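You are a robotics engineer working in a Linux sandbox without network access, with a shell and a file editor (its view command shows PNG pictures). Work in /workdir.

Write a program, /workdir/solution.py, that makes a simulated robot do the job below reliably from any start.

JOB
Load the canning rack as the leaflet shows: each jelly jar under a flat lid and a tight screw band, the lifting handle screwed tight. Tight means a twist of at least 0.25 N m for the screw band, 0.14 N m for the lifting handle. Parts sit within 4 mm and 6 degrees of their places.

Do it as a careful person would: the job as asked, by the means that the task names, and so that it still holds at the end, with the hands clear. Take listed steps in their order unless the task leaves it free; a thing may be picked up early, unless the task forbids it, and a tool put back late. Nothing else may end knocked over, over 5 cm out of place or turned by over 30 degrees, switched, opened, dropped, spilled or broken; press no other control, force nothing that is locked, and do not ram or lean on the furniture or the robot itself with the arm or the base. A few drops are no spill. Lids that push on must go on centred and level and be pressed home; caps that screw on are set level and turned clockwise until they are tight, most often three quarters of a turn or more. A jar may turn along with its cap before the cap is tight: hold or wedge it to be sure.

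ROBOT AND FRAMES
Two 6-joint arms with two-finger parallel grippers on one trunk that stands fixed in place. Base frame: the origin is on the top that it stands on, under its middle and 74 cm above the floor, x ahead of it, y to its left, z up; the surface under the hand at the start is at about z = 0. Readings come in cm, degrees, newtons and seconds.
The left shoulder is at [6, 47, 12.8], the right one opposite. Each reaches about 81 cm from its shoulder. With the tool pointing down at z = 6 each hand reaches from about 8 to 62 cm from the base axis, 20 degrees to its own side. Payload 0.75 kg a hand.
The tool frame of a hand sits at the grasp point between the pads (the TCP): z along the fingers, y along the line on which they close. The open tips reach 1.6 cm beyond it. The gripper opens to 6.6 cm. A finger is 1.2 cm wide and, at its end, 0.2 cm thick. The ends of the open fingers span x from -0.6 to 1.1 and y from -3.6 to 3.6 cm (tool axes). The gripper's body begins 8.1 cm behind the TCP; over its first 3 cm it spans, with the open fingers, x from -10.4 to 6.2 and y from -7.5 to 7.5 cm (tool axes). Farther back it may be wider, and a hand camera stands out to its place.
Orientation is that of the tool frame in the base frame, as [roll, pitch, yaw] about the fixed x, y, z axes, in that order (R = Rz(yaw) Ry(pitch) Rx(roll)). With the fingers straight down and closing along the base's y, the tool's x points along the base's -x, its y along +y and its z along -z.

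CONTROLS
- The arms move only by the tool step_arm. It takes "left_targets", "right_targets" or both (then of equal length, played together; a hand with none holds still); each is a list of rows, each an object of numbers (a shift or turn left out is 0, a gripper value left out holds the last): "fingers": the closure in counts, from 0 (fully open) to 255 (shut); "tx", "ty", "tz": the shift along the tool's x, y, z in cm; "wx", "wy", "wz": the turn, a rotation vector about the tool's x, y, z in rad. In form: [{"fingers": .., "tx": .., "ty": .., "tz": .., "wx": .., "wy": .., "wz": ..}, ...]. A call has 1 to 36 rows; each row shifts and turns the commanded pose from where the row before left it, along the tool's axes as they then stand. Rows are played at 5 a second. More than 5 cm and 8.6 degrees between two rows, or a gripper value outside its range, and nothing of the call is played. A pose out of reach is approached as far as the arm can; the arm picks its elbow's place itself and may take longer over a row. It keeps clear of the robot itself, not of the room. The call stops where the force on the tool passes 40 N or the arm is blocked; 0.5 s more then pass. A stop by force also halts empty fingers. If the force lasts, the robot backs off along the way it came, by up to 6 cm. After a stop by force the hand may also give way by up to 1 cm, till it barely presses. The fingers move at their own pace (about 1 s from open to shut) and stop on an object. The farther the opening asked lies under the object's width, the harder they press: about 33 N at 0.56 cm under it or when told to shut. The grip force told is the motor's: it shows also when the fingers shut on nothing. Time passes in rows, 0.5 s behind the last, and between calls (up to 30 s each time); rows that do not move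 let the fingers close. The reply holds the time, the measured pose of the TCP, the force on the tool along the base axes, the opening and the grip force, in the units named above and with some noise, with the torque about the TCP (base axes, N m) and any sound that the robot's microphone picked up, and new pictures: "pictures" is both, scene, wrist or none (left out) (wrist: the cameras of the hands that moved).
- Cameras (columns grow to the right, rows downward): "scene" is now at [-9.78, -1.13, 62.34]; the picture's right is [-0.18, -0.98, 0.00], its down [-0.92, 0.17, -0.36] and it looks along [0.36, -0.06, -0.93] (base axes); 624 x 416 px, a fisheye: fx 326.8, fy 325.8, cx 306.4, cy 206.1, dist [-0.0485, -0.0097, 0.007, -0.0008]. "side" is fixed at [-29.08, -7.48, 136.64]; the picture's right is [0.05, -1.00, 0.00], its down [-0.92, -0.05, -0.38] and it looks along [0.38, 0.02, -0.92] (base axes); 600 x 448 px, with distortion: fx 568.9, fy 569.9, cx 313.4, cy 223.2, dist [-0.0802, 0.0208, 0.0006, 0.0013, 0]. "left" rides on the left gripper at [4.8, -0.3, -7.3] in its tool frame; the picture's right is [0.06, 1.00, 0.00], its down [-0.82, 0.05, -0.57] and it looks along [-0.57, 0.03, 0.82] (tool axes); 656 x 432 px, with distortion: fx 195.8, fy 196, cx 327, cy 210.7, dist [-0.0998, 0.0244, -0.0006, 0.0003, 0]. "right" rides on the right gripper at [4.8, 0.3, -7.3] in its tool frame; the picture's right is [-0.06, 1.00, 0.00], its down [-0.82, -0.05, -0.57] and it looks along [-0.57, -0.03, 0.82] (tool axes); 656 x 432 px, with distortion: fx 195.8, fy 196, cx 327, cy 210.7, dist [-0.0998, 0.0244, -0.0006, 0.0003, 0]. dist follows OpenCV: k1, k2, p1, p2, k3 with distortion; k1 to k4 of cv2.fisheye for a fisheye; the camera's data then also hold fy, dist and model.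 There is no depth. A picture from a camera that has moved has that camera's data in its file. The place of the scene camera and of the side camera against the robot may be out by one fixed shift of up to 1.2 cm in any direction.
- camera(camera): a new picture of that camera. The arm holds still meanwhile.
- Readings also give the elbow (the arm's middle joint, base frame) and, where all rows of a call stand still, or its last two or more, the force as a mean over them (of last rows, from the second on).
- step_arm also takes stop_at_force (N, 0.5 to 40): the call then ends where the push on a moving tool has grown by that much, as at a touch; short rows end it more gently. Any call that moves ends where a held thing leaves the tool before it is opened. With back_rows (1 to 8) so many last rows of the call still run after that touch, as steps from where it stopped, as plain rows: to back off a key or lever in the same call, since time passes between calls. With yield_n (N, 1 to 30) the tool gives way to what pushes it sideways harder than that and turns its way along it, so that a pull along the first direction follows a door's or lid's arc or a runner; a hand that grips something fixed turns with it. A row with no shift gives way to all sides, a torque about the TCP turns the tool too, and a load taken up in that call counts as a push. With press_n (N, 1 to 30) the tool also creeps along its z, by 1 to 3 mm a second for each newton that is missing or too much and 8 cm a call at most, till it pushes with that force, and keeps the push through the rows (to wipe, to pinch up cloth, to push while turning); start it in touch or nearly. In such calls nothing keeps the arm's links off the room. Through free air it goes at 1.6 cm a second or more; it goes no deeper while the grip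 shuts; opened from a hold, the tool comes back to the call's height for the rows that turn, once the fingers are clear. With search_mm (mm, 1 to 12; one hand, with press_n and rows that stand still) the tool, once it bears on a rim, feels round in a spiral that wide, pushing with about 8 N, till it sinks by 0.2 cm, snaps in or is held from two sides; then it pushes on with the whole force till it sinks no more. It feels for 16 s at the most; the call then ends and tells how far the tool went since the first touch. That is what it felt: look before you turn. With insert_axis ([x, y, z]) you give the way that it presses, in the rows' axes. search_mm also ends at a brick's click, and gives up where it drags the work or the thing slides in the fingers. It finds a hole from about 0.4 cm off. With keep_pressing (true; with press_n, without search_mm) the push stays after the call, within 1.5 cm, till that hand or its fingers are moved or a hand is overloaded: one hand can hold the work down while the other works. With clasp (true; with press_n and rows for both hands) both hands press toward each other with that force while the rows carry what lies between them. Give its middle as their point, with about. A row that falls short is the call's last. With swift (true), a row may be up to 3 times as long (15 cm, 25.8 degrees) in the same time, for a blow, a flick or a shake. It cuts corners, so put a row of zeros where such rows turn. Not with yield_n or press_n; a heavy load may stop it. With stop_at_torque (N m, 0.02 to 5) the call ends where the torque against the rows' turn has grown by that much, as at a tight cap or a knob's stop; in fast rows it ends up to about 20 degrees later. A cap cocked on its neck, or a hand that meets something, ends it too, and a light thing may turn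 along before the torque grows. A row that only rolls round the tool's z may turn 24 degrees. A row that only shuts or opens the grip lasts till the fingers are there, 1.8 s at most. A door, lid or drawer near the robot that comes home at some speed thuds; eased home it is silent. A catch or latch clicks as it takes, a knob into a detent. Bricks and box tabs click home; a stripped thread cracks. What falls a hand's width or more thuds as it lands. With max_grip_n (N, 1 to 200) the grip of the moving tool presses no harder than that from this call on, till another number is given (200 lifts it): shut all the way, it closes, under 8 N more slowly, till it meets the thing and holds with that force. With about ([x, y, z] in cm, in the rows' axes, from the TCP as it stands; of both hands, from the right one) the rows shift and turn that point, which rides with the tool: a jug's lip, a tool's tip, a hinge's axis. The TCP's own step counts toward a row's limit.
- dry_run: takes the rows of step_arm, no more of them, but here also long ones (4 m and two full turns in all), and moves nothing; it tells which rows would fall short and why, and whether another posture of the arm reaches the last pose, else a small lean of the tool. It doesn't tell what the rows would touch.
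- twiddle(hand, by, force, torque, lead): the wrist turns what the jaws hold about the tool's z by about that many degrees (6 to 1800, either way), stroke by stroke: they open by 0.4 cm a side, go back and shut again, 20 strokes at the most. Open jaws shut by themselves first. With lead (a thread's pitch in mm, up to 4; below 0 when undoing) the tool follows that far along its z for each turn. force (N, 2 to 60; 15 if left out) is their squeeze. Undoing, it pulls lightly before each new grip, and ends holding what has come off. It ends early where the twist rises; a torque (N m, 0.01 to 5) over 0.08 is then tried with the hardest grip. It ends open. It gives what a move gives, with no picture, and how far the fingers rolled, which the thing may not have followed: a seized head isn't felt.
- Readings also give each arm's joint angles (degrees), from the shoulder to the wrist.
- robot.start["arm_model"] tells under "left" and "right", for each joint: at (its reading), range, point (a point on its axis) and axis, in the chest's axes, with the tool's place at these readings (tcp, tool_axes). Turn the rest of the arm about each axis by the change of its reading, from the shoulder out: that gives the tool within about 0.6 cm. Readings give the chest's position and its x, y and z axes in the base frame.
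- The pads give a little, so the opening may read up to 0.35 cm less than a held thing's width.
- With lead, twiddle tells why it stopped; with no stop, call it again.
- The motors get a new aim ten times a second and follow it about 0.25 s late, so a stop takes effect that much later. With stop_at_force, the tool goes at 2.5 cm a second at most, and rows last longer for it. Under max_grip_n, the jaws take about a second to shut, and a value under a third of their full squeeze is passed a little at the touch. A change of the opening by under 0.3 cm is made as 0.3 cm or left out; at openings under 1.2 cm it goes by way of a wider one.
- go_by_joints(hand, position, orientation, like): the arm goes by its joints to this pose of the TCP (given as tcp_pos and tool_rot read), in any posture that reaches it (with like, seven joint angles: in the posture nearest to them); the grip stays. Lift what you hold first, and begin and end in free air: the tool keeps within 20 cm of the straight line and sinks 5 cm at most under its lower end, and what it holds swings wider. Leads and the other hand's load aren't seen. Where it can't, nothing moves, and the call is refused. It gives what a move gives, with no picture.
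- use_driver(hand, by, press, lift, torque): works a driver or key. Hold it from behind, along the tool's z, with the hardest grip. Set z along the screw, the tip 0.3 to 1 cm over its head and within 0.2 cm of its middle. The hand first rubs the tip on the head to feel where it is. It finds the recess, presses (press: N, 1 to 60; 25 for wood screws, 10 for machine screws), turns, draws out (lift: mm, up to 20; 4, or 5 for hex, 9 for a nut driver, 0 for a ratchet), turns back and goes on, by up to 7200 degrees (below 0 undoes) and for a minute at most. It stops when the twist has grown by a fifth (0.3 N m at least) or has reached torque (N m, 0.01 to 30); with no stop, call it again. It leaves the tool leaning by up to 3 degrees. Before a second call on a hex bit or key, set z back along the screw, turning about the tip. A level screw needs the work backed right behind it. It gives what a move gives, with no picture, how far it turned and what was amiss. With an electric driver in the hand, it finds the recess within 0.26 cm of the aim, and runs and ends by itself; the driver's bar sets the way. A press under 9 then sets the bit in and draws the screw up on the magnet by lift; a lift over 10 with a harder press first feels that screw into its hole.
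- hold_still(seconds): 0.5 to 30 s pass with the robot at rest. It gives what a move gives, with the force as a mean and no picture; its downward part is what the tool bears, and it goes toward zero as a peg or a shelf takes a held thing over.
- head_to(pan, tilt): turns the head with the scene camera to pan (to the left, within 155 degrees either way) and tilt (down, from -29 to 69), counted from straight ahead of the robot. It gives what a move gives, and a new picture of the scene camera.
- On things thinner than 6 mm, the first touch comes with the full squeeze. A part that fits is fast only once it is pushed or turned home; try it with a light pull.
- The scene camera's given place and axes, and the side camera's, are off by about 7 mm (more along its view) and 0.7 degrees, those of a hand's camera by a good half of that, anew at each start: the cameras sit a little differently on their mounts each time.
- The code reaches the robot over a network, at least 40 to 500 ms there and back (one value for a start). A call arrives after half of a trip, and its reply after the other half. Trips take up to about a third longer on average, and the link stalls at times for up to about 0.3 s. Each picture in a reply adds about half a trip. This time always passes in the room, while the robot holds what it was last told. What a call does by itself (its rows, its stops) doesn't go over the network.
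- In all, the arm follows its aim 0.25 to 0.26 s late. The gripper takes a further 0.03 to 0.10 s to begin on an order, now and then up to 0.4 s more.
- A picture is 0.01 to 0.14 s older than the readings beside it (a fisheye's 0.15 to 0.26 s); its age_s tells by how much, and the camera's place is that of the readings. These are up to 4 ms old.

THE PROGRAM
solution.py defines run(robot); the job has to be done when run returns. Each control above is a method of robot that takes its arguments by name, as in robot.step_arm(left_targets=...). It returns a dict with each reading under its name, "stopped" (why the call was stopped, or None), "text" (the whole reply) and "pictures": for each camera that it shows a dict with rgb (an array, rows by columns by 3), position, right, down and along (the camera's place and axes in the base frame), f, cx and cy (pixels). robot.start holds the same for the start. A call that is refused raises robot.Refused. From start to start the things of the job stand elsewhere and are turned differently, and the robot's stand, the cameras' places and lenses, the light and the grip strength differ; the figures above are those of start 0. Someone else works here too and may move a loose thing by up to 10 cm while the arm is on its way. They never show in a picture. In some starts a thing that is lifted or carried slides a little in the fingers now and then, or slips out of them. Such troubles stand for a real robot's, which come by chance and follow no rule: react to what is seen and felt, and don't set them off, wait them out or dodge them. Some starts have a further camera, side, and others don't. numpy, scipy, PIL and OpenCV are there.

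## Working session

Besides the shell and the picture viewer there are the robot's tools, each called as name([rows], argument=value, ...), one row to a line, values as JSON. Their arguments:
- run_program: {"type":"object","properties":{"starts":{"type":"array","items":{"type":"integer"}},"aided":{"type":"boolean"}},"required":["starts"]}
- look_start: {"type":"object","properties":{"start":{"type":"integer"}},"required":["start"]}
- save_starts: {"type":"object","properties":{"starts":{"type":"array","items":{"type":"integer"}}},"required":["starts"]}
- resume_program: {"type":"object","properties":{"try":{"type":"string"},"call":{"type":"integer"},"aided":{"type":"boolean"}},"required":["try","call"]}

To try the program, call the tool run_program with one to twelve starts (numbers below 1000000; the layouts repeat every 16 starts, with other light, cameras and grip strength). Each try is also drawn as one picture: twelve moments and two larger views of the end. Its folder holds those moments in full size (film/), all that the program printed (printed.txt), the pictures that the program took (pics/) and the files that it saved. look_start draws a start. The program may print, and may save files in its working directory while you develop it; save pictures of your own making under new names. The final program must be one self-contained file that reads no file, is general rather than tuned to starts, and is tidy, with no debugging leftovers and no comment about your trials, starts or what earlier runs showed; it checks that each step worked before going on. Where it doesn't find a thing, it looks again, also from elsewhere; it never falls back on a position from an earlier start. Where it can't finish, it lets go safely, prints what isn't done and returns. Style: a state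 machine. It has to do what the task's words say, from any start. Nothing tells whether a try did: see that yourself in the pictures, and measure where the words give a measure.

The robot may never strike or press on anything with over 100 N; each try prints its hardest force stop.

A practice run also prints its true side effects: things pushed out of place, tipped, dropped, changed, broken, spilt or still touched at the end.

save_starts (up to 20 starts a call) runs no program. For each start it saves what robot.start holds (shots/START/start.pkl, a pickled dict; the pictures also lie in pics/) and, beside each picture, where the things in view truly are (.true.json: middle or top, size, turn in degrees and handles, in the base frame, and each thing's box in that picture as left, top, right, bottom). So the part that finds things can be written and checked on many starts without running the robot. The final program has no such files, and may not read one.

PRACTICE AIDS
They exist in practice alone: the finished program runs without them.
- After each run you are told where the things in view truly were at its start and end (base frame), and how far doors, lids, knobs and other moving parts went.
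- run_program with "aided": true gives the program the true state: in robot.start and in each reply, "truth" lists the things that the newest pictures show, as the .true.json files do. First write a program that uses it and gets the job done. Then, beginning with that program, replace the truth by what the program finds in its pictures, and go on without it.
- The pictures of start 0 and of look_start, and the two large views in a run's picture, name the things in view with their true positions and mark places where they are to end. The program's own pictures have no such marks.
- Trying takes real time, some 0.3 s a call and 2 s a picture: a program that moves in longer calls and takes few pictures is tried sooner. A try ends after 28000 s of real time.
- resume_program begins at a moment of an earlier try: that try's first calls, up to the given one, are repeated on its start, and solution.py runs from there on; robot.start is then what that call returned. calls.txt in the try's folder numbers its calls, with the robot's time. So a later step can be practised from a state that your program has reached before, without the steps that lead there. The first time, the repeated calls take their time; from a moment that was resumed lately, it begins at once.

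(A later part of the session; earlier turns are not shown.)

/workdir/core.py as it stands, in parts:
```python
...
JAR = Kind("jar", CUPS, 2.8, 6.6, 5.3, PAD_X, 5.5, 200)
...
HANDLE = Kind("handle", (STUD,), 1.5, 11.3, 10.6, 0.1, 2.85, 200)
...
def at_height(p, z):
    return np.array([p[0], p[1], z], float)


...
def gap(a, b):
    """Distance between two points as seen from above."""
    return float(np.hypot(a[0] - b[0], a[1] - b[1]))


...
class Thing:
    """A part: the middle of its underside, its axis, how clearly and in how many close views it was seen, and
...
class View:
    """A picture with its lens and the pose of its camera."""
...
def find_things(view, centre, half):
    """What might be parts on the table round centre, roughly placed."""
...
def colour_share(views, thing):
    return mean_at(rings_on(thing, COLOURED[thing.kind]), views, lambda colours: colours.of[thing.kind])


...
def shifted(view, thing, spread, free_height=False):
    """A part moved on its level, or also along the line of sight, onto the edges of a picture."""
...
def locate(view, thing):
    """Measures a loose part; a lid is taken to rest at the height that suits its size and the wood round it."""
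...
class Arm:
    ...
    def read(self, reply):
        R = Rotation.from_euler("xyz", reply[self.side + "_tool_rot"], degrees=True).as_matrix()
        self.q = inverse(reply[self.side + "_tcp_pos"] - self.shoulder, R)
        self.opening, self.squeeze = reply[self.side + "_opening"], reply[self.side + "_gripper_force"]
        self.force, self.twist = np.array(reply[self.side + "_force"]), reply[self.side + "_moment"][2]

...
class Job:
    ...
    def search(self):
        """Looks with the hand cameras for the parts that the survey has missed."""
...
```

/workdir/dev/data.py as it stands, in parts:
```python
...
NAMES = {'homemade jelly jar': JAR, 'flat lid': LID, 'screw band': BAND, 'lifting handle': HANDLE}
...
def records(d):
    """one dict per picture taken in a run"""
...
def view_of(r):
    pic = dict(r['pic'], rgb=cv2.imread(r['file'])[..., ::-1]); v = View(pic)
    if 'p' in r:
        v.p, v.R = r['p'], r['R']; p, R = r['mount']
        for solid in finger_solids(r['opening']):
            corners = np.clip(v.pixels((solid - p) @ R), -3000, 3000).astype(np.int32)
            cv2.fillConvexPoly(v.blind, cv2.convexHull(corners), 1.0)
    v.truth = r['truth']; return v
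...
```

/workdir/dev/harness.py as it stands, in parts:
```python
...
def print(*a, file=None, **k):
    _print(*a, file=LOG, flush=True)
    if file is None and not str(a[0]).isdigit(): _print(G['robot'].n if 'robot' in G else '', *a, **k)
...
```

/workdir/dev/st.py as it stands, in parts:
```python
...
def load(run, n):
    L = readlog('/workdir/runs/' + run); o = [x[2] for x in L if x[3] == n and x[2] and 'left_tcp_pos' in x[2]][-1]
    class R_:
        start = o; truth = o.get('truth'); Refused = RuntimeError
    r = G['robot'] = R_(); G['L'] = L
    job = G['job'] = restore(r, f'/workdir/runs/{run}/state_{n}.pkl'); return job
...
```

```bash
cd /workdir; cat src/d_arm.py; cat dev/harness.py dev/cfg.py dev/log.py
```

```text
# ---------------------------------------------------------------- one arm

class Trouble(Exception):
    """A step did not work out; it may be tried again."""


class Arm:
    """Moves one hand to true poses, making up for the play of its joints."""

    def __init__(self, robot, side, calibration):
        start = robot.start
        self.robot, self.side = robot, side
        self.sign = 1 if side == "left" else -1
        self.shoulder = np.array(start["chest position"]) + start["arm_model"][side]["point"][1]
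        self.read(start)
        self.aim = self.q.copy()
        self.play, self.bias, self.sag = JOINT_PLAY.copy(), np.zeros(6), np.zeros(6)
        self.goal, self.load, self.width = self.q, None, 0.0
        view = View(start["pictures"][side])
        p, R = forward(self.q)
        self.model = ArmModel(calibration, int(side == "right"), self.shoulder,
                              R.T @ (view.p - self.shoulder - p), R.T @ view.R)

    def read(self, reply):
        R = Rotation.from_euler("xyz", reply[self.side + "_tool_rot"], degrees=True).as_matrix()
        self.q = inverse(reply[self.side + "_tcp_pos"] - self.shoulder, R)
        self.opening, self.squeeze = reply[self.side + "_opening"], reply[self.side + "_gripper_force"]
        self.force, self.twist = np.array(reply[self.side + "_force"]), reply[self.side + "_moment"][2]

    @property
    def p(self):
        return self.model.tool(self.q)[0]

    @property
    def R(self):
        return self.model.tool(self.q)[1]

    @property
    def heading(self):
        return heading_of(-self.R[:, 0])

    def bearing(self, p):
        return heading_of(p - self.shoulder)

    def polar(self, bearing, radius, z):
        return at_height(self.shoulder + radius * towards(bearing), z)

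    def reaches(self, p, R):
        q = self.model.joints(p, R)
        return bool(np.all(q > JOINT_LOW) and np.all(q < JOINT_HIGH))

    def eased(self, p, R):
        """The orientation R, leant outwards as far as it takes to reach p."""
        across = towards(self.bearing(p) - np.pi / 2)
        for angle in np.arange(0, 30) * DEG:
            leant = from_vector(across * angle) @ R
            if self.model.joints(p, leant)[2] > JOINT_LOW[2]:
                return leant
        return R

    def send(self, rows, **options):
        try:
            reply = self.robot.step_arm(**{self.side + "_targets": rows}, **options)
        except self.robot.Refused as refusal:
            raise Trouble(f"the {self.side} arm refused a move: {refusal}")
        self.read(reply)
        if reply["stopped"] or any("out of reach" in key for key in reply):
            self.aim = self.q.copy()
            raise Trouble(f"the {self.side} hand was stopped: {reply['stopped'] or 'out of reach'}")
        return reply

    def command(self, aims, rest=0, **options):
        """Plays joint aims, in as many rows as the limits ask for."""
        steps = [self.aim]
        for aim in aims:
            (p0, R0), (p1, R1) = forward(steps[-1]), forward(aim)
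            turn = max(angle_between(R0, R1), abs(aim[5] - steps[-1][5]))
            most = 23 * DEG if np.array_equal(aim[:5], steps[-1][:5]) else 8.2 * DEG
            parts = np.ceil(max(np.linalg.norm(p1 - p0) / 4.5, turn / most, 1))
            steps.extend(np.linspace(steps[-1], aim, int(parts) + 1)[1:])
        steps += steps[-1:] * rest
        for first in range(0, len(steps) - 1, 36):
            poses = [forward(step) for step in steps[first:first + 37]]
            rows = [np.r_[R0.T @ (p1 - p0), to_vector(R0.T @ R1)] for (p0, R0), (p1, R1) in zip(poses, poses[1:])]
            rows = [dict(zip(("tx", "ty", "tz", "wx", "wy", "wz"), row.round(6).tolist())) for row in rows]
            reply = self.send(rows, **options)
            self.aim = steps[first + len(rows)]
        return reply

    def follow(self, path, rest=0, free=True):
        """Follows joint angles, each aim leading its joint by the play; in free air it learns that play."""
        before, q, aim, way, aims = self.q, self.q, self.aim, np.zeros(6), []
        for target in np.clip(path, JOINT_LOW[5] - 2 * DEG, JOINT_HIGH + 2 * DEG):
            moves = np.abs(target - q) > 0.05 * DEG
            way = np.where(moves, np.sign(target - q), way)
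            q = np.where(moves, target, q)
            aim = np.where(moves, q + self.bias + way * self.play, aim)
            aims.append(aim)
        self.goal = q
        reply = self.command(aims, rest)
        if free:
            stuck = (self.q - before) / (q - before + 1e-9) < 0.3
            short = 0.7 * (q - self.q) * np.abs(way) + 0.15 * JOINT_PLAY * way * stuck
            play = np.clip(self.play + short * way / 2, 0.6 * JOINT_PLAY, 2 * JOINT_PLAY)
            self.bias, self.play = self.bias + short - way * (play - self.play), play
            self.sag = self.sag + 0.15 * (self.bias - self.sag) * np.abs(way)
        return reply

    def line(self, p, R, step, start=None):
        """Joint angles along a straight line of the tool."""
        p0, R0 = self.model.tool(self.q if start is None else start)
        turn = to_vector(R @ R0.T)
        count = int(np.ceil(max(np.linalg.norm(p - p0) / step, np.linalg.norm(turn) / (5 * DEG), 1)))
        return [self.model.joints(p0 + t * (p - p0), from_vector(t * turn) @ R0)
                for t in np.arange(1, count + 1) / count]

    def arc(self, p, R, start=None):
        """Joint angles along a curve round the shoulder, the wrist turning evenly."""
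        q0, q1 = self.q if start is None else start, self.model.joints(p, R)
        p0, R0 = self.model.tool(q0)
        ends = np.array([[self.bearing(end), gap(end, self.shoulder), end[2]] for end in (p0, p)])
        swing, roll = ends[1, 0] - ends[0, 0], q1[5] - q0[5]
        rest = to_vector((rot_z(swing) @ R0 @ rot_z(roll)).T @ R)
        turn = max(abs(swing - roll), abs(roll) / 1.5) + np.linalg.norm(rest)
        count = int(np.ceil(max(np.linalg.norm(p - p0) / 3.0, turn / (7.5 * DEG), 1)))
        path = []
        for t in np.arange(1, count + 1) / count:
            on_way = self.polar(*(ends[0] + t * (ends[1] - ends[0])))
            turned = rot_z(t * swing) @ R0 @ rot_z(t * roll) @ from_vector(t * rest)
            path.append(self.model.joints(on_way, self.eased(on_way, turned)))
        return path

    def swing(self, p, R, start=None):
        """Joint angles of a way on which all joints turn evenly."""
        q0, q1 = self.q if start is None else start, self.model.joints(p, R)
        return list(np.linspace(q0, q1, int(np.max(np.abs(q1 - q0)) / (4 * DEG)) + 2)[1:])

    def move(self, p, R, step=1.5):
        self.follow(self.line(p, R, step))

    def trimmed(self, p, R, slack):
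        """Joint angles for a pose; large joints within slack stay, and the wrist makes up for them."""
        q = self.model.joints(p, R)
        q[:3] = np.where(np.abs(q - self.q)[:3] < np.array(slack) * DEG, self.q[:3], q[:3])
        tcp, axes = self.model.tool(q)
        wrist = tcp - HAND * axes[:, 2]
        along = unit(p - wrist)
        return self.model.joints(wrist + HAND * along, turn_onto(R[:, 2], along) @ R)

    def settle(self, p, R, across=0.07, along=0.25):
        """Corrects the pose till the tool is within these distances of it, across and along the fingers."""
        for _ in range(8):
            miss = R.T @ (p - self.p)
            if np.hypot(*miss[:2]) < across and abs(miss[2]) < along and angle_between(R, self.R) < 1.2 * DEG:
                return
            self.follow([self.trimmed(p, R, (0.25, along, 0.25))], rest=1)
        if np.linalg.norm(p - self.p) > 0.8:
            raise Trouble(f"the {self.side} hand does not get to {np.round(p, 1)}")

    def creep(self, p, R, way, step):
        """Goes along way to p a short step at a time, till it meets something; tells how much is left."""
        free, stalls, left = (self.aim, self.bias, self.play, self.sag), 0, (p - self.p) @ way
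        while left > 0.12 and stalls < (3 if -self.force @ way < 20 else 2):
            asked = left / np.ceil(left / step)
            self.follow([self.trimmed(p - (left - asked) * way, R, (0.2, 0, 0.12))], rest=1)
            left, gain = (p - self.p) @ way, left - (p - self.p) @ way
            free, stalls = ((self.aim, self.bias, self.play, self.sag), 0) if gain > 0.4 * asked else (free, stalls + 1)
        aim, self.bias, self.play, self.sag = free
        if left > 0.12:
            self.command([aim])
        return left

    def screw(self, axis, roll, force):
        """Rolls the wrist to an angle over an upright axis, pressing down by the springs of shoulder and elbow."""
        q = self.model.joints(at_height(axis, self.p[2]), facing(self.heading))
        levers = gap(axis, self.shoulder) - np.array([0, UPPER_ARM * np.sin(q[1] + UPPER_BEND)])
        aim = (q + self.bias)[:5]
        aim[1:3] += force * levers / JOINT_SPRING + [self.play[1], 0]
        self.command([np.r_[aim, self.aim[5]], np.r_[aim, roll]], rest=1)

    def roll_to(self, angle):
        self.command([np.r_[self.aim[:5], angle]], rest=1)

    def relax(self, elbow=np.inf):
        """Aims each joint at the middle of its play, so that it neither pushes nor drifts; the elbow's aim changes
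        by no more than the given angle."""
        aim = self.q + (self.bias + 2 * self.sag) / 3
        aim[2] = np.clip(aim[2], self.aim[2] - elbow, self.aim[2] + elbow)
        self.command([aim])

    def set_fingers(self, opening, **options):
        counts = float(np.clip(255 * (1 - opening / FULL_OPENING), 0, 255))
        self.send([{"fingers": counts}, {"fingers": counts}], **options)

    def close_on(self, kind, width):
        self.relax(elbow=0.25 * DEG)
        self.set_fingers(0, max_grip_n=kind.squeeze)
        self.width = width
        if abs(self.opening - width) > 0.35:
            raise Trouble(f"the fingers did not get the {kind.name}")

    def release(self, opening=FULL_OPENING):
        self.relax()
        self.load = None
        self.set_fingers(opening, max_grip_n=200)

    def still_holds(self):
        return abs(self.opening - self.width) < min(0.45, 0.75 * self.width)

    def look(self):
        """A picture of the hand camera in its true pose, the fingers marked as blind."""
        reply = self.send([{"tz": 0.0}], pictures="wrist")
        view = View(reply["pictures"].get(self.side) or self.robot.camera(camera=self.side)["pictures"][self.side])
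        view.p, view.R = self.model.camera(self.q)
        p, R = self.model.mount()
        for solid in finger_solids(self.opening):
            corners = np.clip(view.pixels((solid - p) @ R), -3000, 3000).astype(np.int32)
            cv2.fillConvexPoly(view.blind, cv2.convexHull(corners), 1.0)
        return view

    def check_rack(self, view):
        """Learns from the holes of the rack in a fresh view; tells whether they were seen."""
        calibration = self.model.calibration
        sighting = sight_rack(view, calibration.rack, calibration.rack_turn)
        good = sighting is not None and self.model.add_rack(self.q, sighting)
        view.p, view.R = self.model.camera(self.q)
        return good
RESUME = None
VERBOSE = True
STOP_AT = None
G = {}
LOG = open('verbose.txt', 'w')
_print = print
def print(*a, file=None, **k):
    _print(*a, file=LOG, flush=True)
    if file is None and not str(a[0]).isdigit(): _print(G['robot'].n if 'robot' in G else '', *a, **k)
NAMES = {'homemade jelly jar': JAR, 'flat lid': LID, 'screw band': BAND, 'lifting handle': HANDLE}
def say(*a):
    if VERBOSE: print('   ', G['robot'].n, *a, file=LOG, flush=True)
def plain(t): return None if t is None else (t.kind.name, t.p.copy(), t.axis.copy(), t.score, t.looks, t.astray)
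KIND = {k.name: k for k in (JAR, LID, BAND, HANDLE)}
def unplain(t):
    if t is None: return None
    x = Thing(KIND[t[0]], t[1], t[2]); x.score, x.looks, x.astray = t[3:]; return x
def freeze(v, job):
    if isinstance(v, Thing): return ('@thing', plain(v), next((i for i, t in enumerate(job.room.things) if t is v), None))
    if isinstance(v, Kind): return ('@kind', v.name)
    if isinstance(v, Arm): return ('@arm', job.arms.index(v))
    if callable(v) and hasattr(v, '__self__'): return ('@state', v.__name__)
    if isinstance(v, (list, set, tuple)): return ('@' + type(v).__name__, [freeze(x, job) for x in v])
    if isinstance(v, dict): return ('@' + type(v).__name__, [(freeze(a, job), freeze(b, job)) for a, b in v.items()])
    return v
def thaw(v, job, things=None):
    if not (isinstance(v, tuple) and v and isinstance(v[0], str) and v[0][0] == '@'): return v
    t = v[0][1:]
    if t == 'thing': return things[v[2]] if things and v[2] is not None else unplain(v[1])
    if t == 'kind': return KIND[v[1]]
    if t == 'arm': return job.arms[v[1]]
    if t == 'state': return getattr(job, v[1])
    if t in ('dict', 'Counter'): return (dict if t == 'dict' else Counter)({thaw(a, job, things): thaw(b, job, things) for a, b in v[1]})
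    return dict(list=list, set=set, tuple=tuple)[t](thaw(x, job, things) for x in v[1])
def snapshot(job):
    f = lambda o, skip: {k: freeze(v, job) for k, v in vars(o).items() if k not in skip and not isinstance(v, View)}
    return dict(job=f(job, ('robot', 'calibration', 'arms', 'room')), room=f(job.room, ('calibration', 'arms')), cal=(job.calibration.x.copy(), job.calibration.P.copy()),
                arms=[f(a, ('robot', 'model')) for a in job.arms], mounts=[(a.model.mount_p, a.model.mount_R) for a in job.arms], start=G['start'])
def restore(robot, path):
    st = pickle.load(open(path, 'rb')); now = robot.start; robot.start = G['start'] = st['start']; job = Job(robot)
    job.calibration.x, job.calibration.P = st['cal']
    for k, v in st['room'].items(): setattr(job.room, k, thaw(v, job))
    for k, v in st['job'].items(): setattr(job, k, thaw(v, job, job.room.things))
    for a, d, m in zip(job.arms, st['arms'], st['mounts']):
        for k, v in d.items(): setattr(a, k, thaw(v, job))
        a.model.mount_p, a.model.mount_R = m; a.read(now)
    robot.n = int(path.split('_')[-1][:-4]); return job
# ---- hooks
import sys as _sys
def caller(n=2): return _sys._getframe(n).f_code.co_name
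def reading(arm, key): return np.array(G['robot'].last[arm.side + '_' + key])
def off_truth(t):
    T = [x for x in G['robot'].truth or [] if NAMES.get(x['name']) is t.kind]
    if not T: return ''
    x = min(T, key=lambda x: np.linalg.norm(x['centre'] - t.middle)); d = t.middle - x['centre']
    return 'err %s tilt %.1f/%.1f%s' % (d, lean(t.axis) / DEG, x['tilt'], ' BIG' if np.hypot(*d[:2]) > 0.4 or abs(d[2]) > 0.5 else '')
def brief(t): return None if t is None else '%s %s %.2f %s' % (t.kind.name, t.p, t.score, off_truth(t))
def hook(owner, name, after):
    old = getattr(owner, name) if owner else globals()[name]
    def new(*a, **k):
        who, n = caller(), G['robot'].n; before = a[0].p if isinstance(a[0], Arm) else None
        r = old(*a, **k); after(dict(r=r, who=who, calls=G['robot'].n - n, before=before), *a, **k); return r
    if owner: setattr(owner, name, new)
    else: globals()[name] = new
def _look(h, arm):
    v = h['r']; arm.robot.note('view', dict(tag=h['who'], state=G['job'].state.__name__, side=arm.side, p=v.p, R=v.R, tool=(arm.p, arm.R), opening=arm.opening, q=arm.q, x=arm.model.calibration.x.copy(),
                                mount=arm.model.mount(), load=plain(arm.load), number=G['job'].number), None)
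hook(Arm, 'look', _look)
def _check(h, arm, view):
    c = arm.model.calibration; arm.robot.note('placed', dict(p=view.p, R=view.R, tool=(arm.p, arm.R), ok=h['r'], x=c.x.copy()), None)
    T = [x['centre'][:2] for x in G['robot'].truth or [] if x['name'] == 'canning rack']
    say('rack', h['r'], c.rack[:2], '%.1f' % (c.rack_turn / DEG), c.rack[:2] - T[0] if T else '')
hook(Arm, 'check_rack', _check)
hook(Arm, 'settle', lambda h, arm, p, R, *a, **k: say('settle', arm.side, p, 'from', h['before'] - p, 'to', arm.p - p, 'tilt %.1f' % (angle_between(R, arm.R) / DEG), 'calls', h['calls']))
hook(Arm, 'creep', lambda h, arm, p, R, *a, **k: say('creep left %.2f' % h['r'], p, 'miss', arm.p - p, 'F', reading(arm, 'force'), 'calls', h['calls']))
hook(Arm, 'set_fingers', lambda h, arm, opening, **k: opening < 1 and say('grip', arm.side, arm.opening, reading(arm, 'gripper_force'), 'moved', arm.p - h['before'], 'M', reading(arm, 'moment')))
hook(Arm, 'screw', lambda h, arm, axis, roll, force: say('screw q6 %.0f' % (arm.q[5] / DEG), 'off', (arm.p - axis)[:2], 'z %.2f' % arm.p[2], 'f', force, 'F', reading(arm, 'force'), 'twist', arm.twist, 'open', arm.opening))
hook(Arm, 'follow', lambda h, arm, path, rest=0, free=True: rest == 2 and say('two hands turner', arm.twist, 'holder', reading(G['job'].other(arm), 'moment')[2], 'F', reading(arm, 'force')))
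hook(None, 'measure', lambda h, view, thing, **k: h['who'] in ('see_part', 'put_in_rack') and say('measure', thing.kind.name, thing.p, '->', brief(h['r'])))
hook(Job, 'spot_again', lambda h, job, arm, thing: say('spot', thing.p, '->', brief(h['r'])))
hook(None, 'measure_held', lambda h, view, load, p, R: say('held', 'unseen' if h['r'] is load else 'shift %s' % (h['r'].p - load.p), 'axis', h['r'].axis, off_truth(h['r'].carried(p, R))))
hook(Room, 'survey', lambda h, room, view: [say('   survey', brief(t)) for t in room.things])
hook(None, 'find_anyhow', lambda h, views, kind, centre, leniency: say('anyhow', kind.name, centre, len(views), [brief(t) + ' axis %s' % t.axis for t in h['r']]))
hook(Room, 'plan_any_grip', lambda h, room, thing: say('any grip', brief(thing), thing.axis, h['r'] and (h['r'][0].side, h['r'][1], 'along', h['r'][2][:, 2], 'across', h['r'][2][:, 1], h['r'][3])))
hook(Room, 'plan_laying', lambda h, room, arm, taker: say('laying', arm.load.p, arm.load.axis, laying(arm.load), h['r'] and (h['r'][0].p, h['r'][1] / DEG)))
hook(None, 'shifted', lambda h, view, thing, *a, **k: h['who'] == 'fetch_anyhow' and say('shifted', thing.p, '->', brief(h['r'])))
def run(robot):
    robot = G['robot'] = Logged(robot)
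    G['start'] = {k: ({c: dict(p, rgb=p['rgb'][:4, :4]) for c, p in v.items()} if k == 'pictures' else v) for k, v in robot.start.items()}
    job = G['job'] = restore(robot, RESUME) if RESUME else Job(robot)
    if RESUME and 'prepare' in globals(): prepare(job)
    while job.state:
        name = job.state.__name__
        if name not in ('choose', 'deliver'):
            print(robot.n, 't=%.0f' % robot.time, name, job.arm and job.arm.side, job.thing and job.thing.kind.name, job.number, flush=True)
        pickle.dump(snapshot(job), open('state_%d.pkl' % robot.n, 'wb'))
        if STOP_AT and STOP_AT(job): print('STOP_AT'); return
        try:
            job.step()
        except Exception:
            print(traceback.format_exc()); return
    print('END calls', robot.n, 'time', robot.time, 'troubles', job.troubles)
STOP_AT = lambda job: job.troubles > 14


# ================================================================ DEV HARNESS
import pickle, time, traceback, io, copy
np.set_printoptions(precision=2, suppress=True, linewidth=200)
class Logged:
    def __init__(s, robot, n=0):
        s._r = robot; s.start = robot.start; s.Refused = robot.Refused; s._f = open('log.pkl', 'wb'); s.n = n
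        s.truth = robot.start.get('truth'); s.time = 0; s.note('start', {}, robot.start)
    def note(s, name, k, o):
        if o:
            o = {a: b for a, b in o.items() if a != 'text'}
            o['pictures'] = {c: {a: b for a, b in p.items() if a != 'rgb'} for c, p in (o.get('pictures') or {}).items()}
        pickle.dump((name, k, o, s.n), s._f); s._f.flush()
    def __getattr__(s, n):
        if n.startswith('__'): raise AttributeError(n)
        def f(**k):
            o = getattr(s._r, n)(**k); s.n += 1; s.note(n, k, o); s.time = o.get('time', s.time); s.last = o
            if o.get('pictures'): s.truth = o.get('truth')
            odd = {x: o[x] for x in o if x not in ('text', 'pictures', 'truth', 'stopped') and not x.startswith(('left_', 'right_', 'chest', 'head', 'time')) and 'joints allow' not in x and 'stops so far' not in x and not x.startswith('stopped in')}
            if odd or o.get('stopped'): print('      !', s.n, o.get('stopped'), odd)
            return o
        return f
def readlog(d):
    out = []
    with open(d + '/log.pkl', 'rb') as f:
        while True:
            try: out.append(pickle.load(f))
            except (EOFError, pickle.UnpicklingError): return out
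```

```bash
cd /workdir; cat > /tmp/t1.py <<'E'
exec(open('/workdir/core.py').read())
import json
np.set_printoptions(precision=2, suppress=True)
def view(f):
    d=json.load(open(f[:-4]+'.json')); d['rgb']=cv2.imread(f)[...,::-1]; return View(d)
P='/workdir/runs/026_start301/pics/'
for f in ('781_right','785_right','789_right'):
    v=view(P+f+'.png')
    gs=find_things(v,np.array([13.6,-0.5,0]),8)
    print(f)
    for g in gs:
        l=locate(v,g)
        print('  ',g.kind.name,g.p,g.axis,'%.2f'%g.score,'->',l and (l.p,'%.2f'%l.score))
    for dx in (0,):
        t=shifted(v,Thing(HANDLE,[13.6,-0.5,0]),2.0); print('  known',t.p,t.score)
E
python3 /tmp/t1.py
```

```text
781_right
   handle [ 7.2  -3.14  1.5 ] [-0.03  1.    0.  ] 0.58 -> None
   handle [-1.45 -6.8   1.5 ] [0.69 0.72 0.  ] 0.41 -> None
   handle [14.1  -0.75  0.  ] [0. 0. 1.] 0.36 -> (array([14.01, -0.89,  0.  ]), '0.83')
   handle [20.35 -8.5   0.  ] [0. 0. 1.] 0.37 -> None
   handle [19.6 -4.   0. ] [0. 0. 1.] 0.30 -> None
   lid [ 6.35 -6.75  0.  ] [0. 0. 1.] 0.47 -> None
   lid [21.1 -6.   0. ] [0. 0. 1.] 0.43 -> (array([21.76, -7.16,  1.5 ]), '0.65')
   lid [21.1 -6.   1.5] [0. 0. 1.] 0.48 -> (array([22.1 , -7.38,  0.  ]), '0.62')
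   lid [ 6.6  -6.75  1.5 ] [0. 0. 1.] 0.47 -> None
   jar [14.85  1.75  0.  ] [0. 0. 1.] 0.06 -> (array([14.59,  0.67,  0.  ]), '0.99')
  known [14.01 -0.89  0.  ] 0.837091767786462
785_right
   handle [ 6.04 -2.84  1.5 ] [0.1  0.99 0.  ] 0.50 -> None
   handle [-1.7 -6.8  1.5] [0.72 0.69 0.  ] 0.39 -> None
   handle [14.1  -0.75  0.  ] [0. 0. 1.] 0.30 -> (array([13.99, -0.88,  0.  ]), '0.87')
   handle [20.35 -8.5   0.  ] [0. 0. 1.] 0.29 -> None
   handle [19.6  -3.75  0.  ] [0. 0. 1.] 0.34 -> None
   lid [ 6.35 -6.5   0.  ] [0. 0. 1.] 0.47 -> None
   lid [21.1 -6.   0. ] [0. 0. 1.] 0.44 -> None
   lid [21.1 -6.   1.5] [0. 0. 1.] 0.49 -> (array([21.72, -7.72,  1.5 ]), '0.61')
   lid [ 6.6  -6.75  1.5 ] [0. 0. 1.] 0.47 -> None
   jar [14.6  1.5  0. ] [0. 0. 1.] 0.07 -> (array([14.52,  0.54,  0.  ]), '0.97')
  known [13.99 -0.88  0.  ] 0.8746511440716752
789_right
   handle [ 7.45 -2.89  1.5 ] [-0.03  1.    0.  ] 0.52 -> None
   handle [25.9   1.09  1.5 ] [-0.99  0.14  0.  ] 0.26 -> None
   handle [-1.7 -6.8  1.5] [0.72 0.69 0.  ] 0.44 -> None
   handle [14.1  -0.75  0.  ] [0. 0. 1.] 0.38 -> (array([14.  , -0.91,  0.  ]), '0.85')
   handle [20.35 -8.5   0.  ] [0. 0. 1.] 0.34 -> None
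   handle [19.6 -4.   0. ] [0. 0. 1.] 0.30 -> None
   lid [ 6.35 -6.75  0.  ] [0. 0. 1.] 0.46 -> None
   lid [21.1 -6.   0. ] [0. 0. 1.] 0.43 -> (array([21.74, -7.2 ,  1.5 ]), '0.63')
   lid [21.1 -6.   1.5] [0. 0. 1.] 0.49 -> None
   lid [ 6.6  -6.75  1.5 ] [0. 0. 1.] 0.47 -> None
   jar [14.6   1.75  0.  ] [0. 0. 1.] 0.06 -> (array([14.37,  0.72,  0.  ]), '0.98')
  known [14.   -0.91  0.  ] 0.8501629146136137
```

```bash
cd /workdir; cat > /tmp/t2.py <<'E'
exec(open('/workdir/dev/data.py').read())
import json
rows=[]
for d in sorted(glob.glob('/workdir/runs/025_*'))[:8]:
    for r in records(d):
        if r['tag'] not in ('spot_again','scan') or not r['truth']: continue
        v=view_of(r); c=r['tool'][0]
        gs=[g for g in find_things(v,at_height(c,0),18) if g.kind in (JAR,HANDLE)]
        rack=[t['centre'] for t in r['truth'] if t['name']=='canning rack']
        for g in gs:
            if rack and gap(g.middle,rack[0])<11: continue
            l=locate(v,g)
            if l is None: continue
            T=[t for t in r['truth'] if NAMES.get(t['name']) is g.kind]
            e=min([gap(t['centre'],l.middle) for t in T],default=99)
            rows.append((g.kind.name,e<1.2,g.score,l.score,colour_share([v],l),gap(l.middle,c),r['file']))
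pickle.dump(rows,open('/tmp/rows.pkl','wb'))
for k in ('jar','handle'):
  for ok in (True,False):
    a=np.array([x[2:6] for x in rows if x[0]==k and x[1]==ok])
    print(k,ok,len(a))
    if len(a): print(np.percentile(a,[0,2,10,50,90,98,100],axis=0).T)
E
time python3 /tmp/t2.py
```

```text
703
Counter({('spot_again', 'fetch', None): 259, ('calibrate', 'calibrate', None): 64, ('view_place', 'put_in_rack', None): 59, ('view_place', 'tighten_band', None): 33, ('view_place', 'put_in_rack', 'jar'): 31, ('set_down', 'put_in_rack', 'jar'): 31, ('view_place', 'put_in_rack', 'lid'): 28, ('set_down', 'put_in_rack', 'lid'): 28, ('view_place', 'put_in_rack', 'band'): 28, ('set_down', 'put_in_rack', 'band'): 28, ('view_place', 'screw_band', None): 28, ('scene', None, None): 27, ('spot_again', 'stand_handle', None): 18, ('set_down', 'relay', 'lid'): 14, ('set_down', 'relay', 'band'): 11, ('set_down', 'relay', 'jar'): 7, ('view_place', 'put_in_rack', 'handle'): 4, ('set_down', 'put_in_rack', 'handle'): 4, ('view_place', 'screw_handle', None): 1})
[{'name': 'canning rack', 'centre': [34.2, -10.3, 1.7], 'size': [20.2, 20.2, 3.4], 'yaw': 90.0, 'tilt': 0, 'foot_top_z': [0.0, 3.4]}, {'name': 'homemade jelly jar', 'centre': [25.3, 15.4, 3.3], 'size': [5.6, 5.6, 6.6], 'yaw': 119.0, 'tilt': 0, 'foot_top_z': [0.0, 6.6]}, {'name': 'flat lid', 'centre': [29.6, -25.5, 1.7], 'size': [5.0, 5.0, 0.5], 'yaw': -88.0, 'tilt': 0, 'foot_top_z': [1.5, 1.9]}]
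['canning rack', 'homemade jelly jar', 'flat lid', 'homemade jelly jar', 'flat lid', 'homemade jelly jar', 'flat lid', 'homemade jelly jar', 'flat lid', 'screw band', 'screw band', 'screw band', 'screw band', 'lifting handle', 'lid board', 'leaflet']
jar True 211
[[ 0.11  0.13  0.18  0.2   0.85  0.86  0.88]
 [ 0.61  0.71  0.96  1.    1.    1.    1.  ]
 [ 0.59  0.68  0.77  0.89  0.95  1.    1.  ]
 [ 0.03  0.08  0.22  0.37 14.56 16.65 16.95]]
jar False 4
[[0.2  0.2  0.2  0.51 0.84 0.85 0.85]
 [1.   1.   1.   1.   1.   1.   1.  ]
 [0.83 0.83 0.83 0.83 0.84 0.84 0.84]
 [0.31 0.31 0.31 0.7  1.09 1.09 1.09]]
handle True 32
[[ 0.27  0.27  0.33  0.48  0.88  0.92  0.93]
 [ 0.6   0.64  0.74  0.87  0.91  0.94  0.95]
 [ 0.    0.54  0.87  0.98  1.    1.    1.  ]
 [ 0.05  0.08  0.15  7.26 19.16 21.58 21.66]]
handle False 1
[[ 0.92  0.92  0.92  0.92  0.92  0.92  0.92]
 [ 0.9   0.9   0.9   0.9   0.9   0.9   0.9 ]
 [ 0.99  0.99  0.99  0.99  0.99  0.99  0.99]
 [10.37 10.37 10.37 10.37 10.37 10.37 10.37]]
real	0m59.638s
user	0m55.360s
sys	0m3.911s
```

```bash
cd /workdir; for d in runs/025_*; do echo == $d; python3 - $d <<'E'
import sys,re
L=open(sys.argv[1]+'/verbose.txt').read().split('\n')
cur=None; seq=[]
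def flush():
    if cur=='tighten_band': print('  band',len(seq),' '.join(seq[:2]),'...',' '.join(seq[-5:]))
    if cur=='screw_handle': print('  handle',len(seq),' '.join(seq[-12:]))
for l in L:
    m=re.match(r'(\d+) t=\d+ (\w+)',l)
    if m: flush(); cur=m.group(2); seq=[]; continue
    m=re.search(r'two hands turner (\S+) holder (\S+)',l)
    if m: seq.append('(%s,%s)'%m.groups())
    m=re.search(r'screw q6 (\S+) .* f (\S+) F.*twist (\S+)',l)
    if m: seq.append('%s'%m.group(3)+('*' if float(m.group(2))>5.01 else ''))
E
done
```

```text
== runs/025_start202
  band 3 (0.29,-0.23) (0.49,-0.26) ... (0.29,-0.23) (0.49,-0.26) (0.7,-0.48)
  band 3 (0.26,-0.2) (0.64,-0.37) ... (0.26,-0.2) (0.64,-0.37) (0.7,-0.55)
  band 4 (0.62,-0.17) (0.63,-0.17) ... (0.62,-0.17) (0.63,-0.17) (0.49,-0.28) (0.94,-0.45)
  band 2 (0.55,-0.24) (0.83,-0.53) ... (0.55,-0.24) (0.83,-0.53)
  handle 108 0.04 0.09 0.03 0.07 0.05 0.03 0.04 0.03 0.17 0.22* 0.18* 0.25*
== runs/025_start205
  band 1 (0.77,-0.53) ... (0.77,-0.53)
  band 16 (0.38,-0.19) (0.45,-0.21) ... (0.42,-0.24) (0.51,-0.27) (0.46,-0.28) (0.44,-0.28) (0.42,-0.25)
  band 2 (0.38,-0.21) (0.67,-0.57) ... (0.38,-0.21) (0.67,-0.57)
  band 3 (0.45,-0.15) (0.7,-0.35) ... (0.45,-0.15) (0.7,-0.35) (0.74,-0.44)
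  handle 108 0.07 0.06 0.09 0.09 0.07 0.08 0.07 0.07 0.17 0.25* 0.24* 0.28*
== runs/025_start212
  band 5 (0.43,-0.28) (0.5,-0.27) ... (0.43,-0.28) (0.5,-0.27) (0.48,-0.28) (0.36,-0.22) (0.76,-0.62)
  band 3 (0.42,-0.15) (0.44,-0.18) ... (0.42,-0.15) (0.44,-0.18) (0.61,-0.39)
  band 2 (0.57,-0.19) (0.9,-0.46) ... (0.57,-0.19) (0.9,-0.46)
  band 12 (0.53,-0.4) (0.48,-0.37) ... (0.44,-0.27) (0.52,-0.35) (0.52,-0.35) (0.33,-0.27) (0.39,-0.24)
  handle 107 0.03 0.01 0.04 0.01 0.07 -0.02 0.05 0.0 0.04 0.22 0.26* 0.42*
== runs/025_start213
  band 1 (0.6,-0.42) ... (0.6,-0.42)
  band 1 (0.76,-0.78) ... (0.76,-0.78)
  band 5 (0.72,-0.2) (0.63,-0.24) ... (0.72,-0.2) (0.63,-0.24) (0.5,-0.19) (0.6,-0.35) (0.65,-0.5)
  band 8 (0.41,-0.23) (0.41,-0.28) ... (0.53,-0.4) (0.55,-0.33) (0.42,-0.37) (0.51,-0.37) (0.57,-0.5)
  handle 106 0.09 0.09 0.07 0.05 0.11 0.14 0.16 0.09 0.09 0.11 0.25 0.34*
== runs/025_start214
  band 3 (0.34,-0.09) (0.55,-0.2) ... (0.34,-0.09) (0.55,-0.2) (0.7,-0.49)
  band 12 (0.41,-0.2) (0.31,-0.09) ... (0.52,-0.46) (0.34,-0.14) (0.49,-0.33) (0.48,-0.36) (0.54,-0.41)
  band 7 (0.23,-0.07) (0.51,-0.35) ... (0.61,-0.34) (0.46,-0.32) (0.27,-0.26) (0.53,-0.54) (0.58,-0.67)
  band 4 (0.46,-0.11) (0.42,-0.07) ... (0.46,-0.11) (0.42,-0.07) (0.51,-0.23) (0.86,-0.47)
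  handle 106 0.07 0.11 0.09 0.09 0.05 0.06 0.08 0.09 0.1 0.11 0.14 0.28
== runs/025_start215
  band 2 (0.67,-0.14) (1.09,-0.49) ... (0.67,-0.14) (1.09,-0.49)
  band 12 (0.5,-0.13) (0.41,-0.19) ... (0.53,-0.33) (0.61,-0.25) (0.46,-0.27) (0.43,-0.27) (0.5,-0.31)
  band 4 (0.35,-0.28) (0.37,-0.31) ... (0.35,-0.28) (0.37,-0.31) (0.45,-0.26) (0.7,-0.59)
  band 1 (0.71,-0.46) ... (0.71,-0.46)
  handle 109 0.06 0.07 0.03 0.07 0.11 0.06 0.11 0.22 0.27* 0.25* 0.19* 0.25*
== runs/025_start216
  band 1 (0.61,-0.64) ... (0.61,-0.64)
  band 2 (0.51,-0.45) (0.75,-0.6) ... (0.51,-0.45) (0.75,-0.6)
  band 1 (0.66,-0.48) ... (0.66,-0.48)
  band 4 (0.3,-0.09) (0.36,-0.18) ... (0.3,-0.09) (0.36,-0.18) (0.54,-0.44) (0.74,-0.56)
  handle 108 0.06 0.04 0.05 0.08 0.04 0.06 0.04 0.08 0.16 0.26 0.25* 0.4*
== runs/025_start217
  band 3 (0.33,-0.11) (0.46,-0.16) ... (0.33,-0.11) (0.46,-0.16) (0.71,-0.49)
  band 4 (0.38,-0.27) (0.38,-0.3) ... (0.38,-0.27) (0.38,-0.3) (0.5,-0.42) (0.69,-0.56)
  band 8 (0.43,-0.13) (0.4,-0.19) ... (0.74,-0.38) (0.52,-0.49) (0.49,-0.44) (0.64,-0.35) (0.8,-0.5)
  band 1 (0.76,-0.49) ... (0.76,-0.49)
  handle 107 0.09 0.08 0.06 0.03 0.02 0.05 0.03 0.03 0.03 0.22 0.23* 0.28*
```

```bash
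cd /workdir; for s in 205 212 215; do echo == $s; awk '/t=[0-9]+ tighten_band/{n++} /t=[0-9]+ /{on=($3=="tighten_band")} on&&(/two hands|grip |tighten/){print n": "$0}' runs/025_start$s/verbose.txt | grep -E "^$( [ $s = 212 ] && echo 4 || echo 2 ):" ; done
```

```text
== 205
2: 575 t=945 tighten_band left band 1
2:     590 grip left 5.53 21.0 moved [-0.1  -0.01 -0.01] M [-0.31  0.06 -0.2 ]
2:     602 grip right 5.58 20.4 moved [-0.02 -0.01  0.01] M [ 0.16 -0.06  0.09]
2:     603 two hands turner 0.38 holder -0.19 F [ 7.2 12.1  1. ]
2:     604 two hands turner 0.45 holder -0.21 F [ 7.6 10.3  1.9]
2:     605 two hands turner 0.42 holder -0.26 F [6.2 8.8 1.2]
2:     606 two hands turner 0.44 holder -0.25 F [ 6.2 10.3  0.9]
2:     613 grip right 5.58 20.9 moved [-0.05  0.02  0.03] M [-0.08 -0.15 -0.05]
2:     614 two hands turner 0.5 holder -0.17 F [ 7.6 11.7  0.6]
2:     615 two hands turner 0.49 holder -0.24 F [ 6.5 10.2  1.6]
2:     616 two hands turner 0.38 holder -0.18 F [ 7.1 11.   0. ]
2:     617 two hands turner 0.48 holder -0.32 F [6.6 9.5 0.2]
2:     622 grip right 5.58 20.8 moved [-0.03  0.    0.  ] M [ 0.15 -0.3  -0.17]
2:     623 two hands turner 0.56 holder -0.26 F [ 7.3 11.  -0.5]
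2:     624 two hands turner 0.42 holder -0.36 F [ 6.1  9.  -0.1]
2:     625 two hands turner 0.44 holder -0.25 F [6.4 9.3 0.8]
2:     626 two hands turner 0.42 holder -0.24 F [ 6.1  8.8 -0.7]
2:     631 grip right 5.58 20.7 moved [-0.01  0.01  0.01] M [ 0.18  0.06 -0.12]
2:     632 two hands turner 0.51 holder -0.27 F [ 7.2 10.5  0.6]
2:     633 two hands turner 0.46 holder -0.28 F [ 7.4 10.4  0.7]
2:     634 two hands turner 0.44 holder -0.28 F [6.4 9.6 0.4]
2:     635 two hands turner 0.42 holder -0.25 F [5.6 7.3 0.2]
== 212
4: 904 t=1420 tighten_band right band 1
4:     918 grip left 5.52 24.7 moved [-0.13 -0.06  0.01] M [ 0.01  0.04 -0.22]
4:     930 grip right 5.58 25.2 moved [ 0.12 -0.04  0.01] M [-0.18  0.31  0.18]
4:     931 two hands turner 0.53 holder -0.4 F [ 8.9 11.6 -2.5]
4:     932 two hands turner 0.48 holder -0.37 F [ 9.1 11.  -1.8]
4:     933 two hands turner 0.3 holder -0.29 F [ 8.2 10.  -1.7]
4:     934 two hands turner 0.4 holder -0.16 F [ 8.7 10.4 -2.9]
4:     939 grip right 5.56 24.8 moved [ 0.08 -0.06  0.05] M [ 0.19 -0.09 -0.12]
4:     940 two hands turner 0.6 holder -0.3 F [ 9.3 10.2 -1.3]
4:     941 two hands turner 0.48 holder -0.23 F [8.6 9.4 0.5]
4:     942 two hands turner 0.31 holder -0.2 F [ 8.4 10.9  1.1]
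4:     943 two hands turner 0.44 holder -0.27 F [ 8.9 10.8 -0.1]
4:     948 grip right 5.56 24.7 moved [ 0.08 -0.03  0.01] M [ 0.04 -0.03 -0.06]
4:     949 two hands turner 0.52 holder -0.35 F [10.  10.6 -0.5]
4:     950 two hands turner 0.52 holder -0.35 F [8.9 9.3 0.1]
4:     951 two hands turner 0.33 holder -0.27 F [ 8.9 10.  -0.4]
4:     952 two hands turner 0.39 holder -0.24 F [ 8.4 10.8  0.4]
== 215
2: 633 t=1189 tighten_band left band 1
2:     647 grip left 5.49 31.9 moved [-0.02  0.   -0.01] M [ 0.06 -0.03  0.04]
2:     660 grip right 5.55 32.2 moved [0.02 0.02 0.05] M [ 0.25 -0.29 -0.13]
2:     661 two hands turner 0.5 holder -0.13 F [ 7.3 12.4  0.3]
2:     662 two hands turner 0.41 holder -0.19 F [ 5.5 12.4  0.5]
2:     663 two hands turner 0.4 holder -0.2 F [ 4.3  9.  -0.3]
2:     664 two hands turner 0.56 holder -0.34 F [ 3.   3.4 -0.5]
2:     669 grip right 5.55 31.6 moved [0.08 0.06 0.04] M [ 0.35  0.05 -0.05]
2:     670 two hands turner 0.57 holder -0.32 F [ 6.9 11.8  0.8]
2:     671 two hands turner 0.48 holder -0.31 F [ 5.4 12.7 -0.2]
2:     672 two hands turner 0.32 holder -0.24 F [ 4.6  8.8 -1.4]
2:     673 two hands turner 0.53 holder -0.33 F [-2.3 -7.9  3.3]
2:     678 grip right 5.55 32.4 moved [-0.08  0.05  0.03] M [ 0.24 -0.02 -0.07]
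2:     679 two hands turner 0.61 holder -0.25 F [ 7.2 12.  -0.2]
2:     680 two hands turner 0.46 holder -0.27 F [ 6.1 12.5  0. ]
2:     681 two hands turner 0.43 holder -0.27 F [ 4.7  9.5 -0.8]
2:     682 two hands turner 0.5 holder -0.31 F [ 3.1  5.2 -1.2]
```

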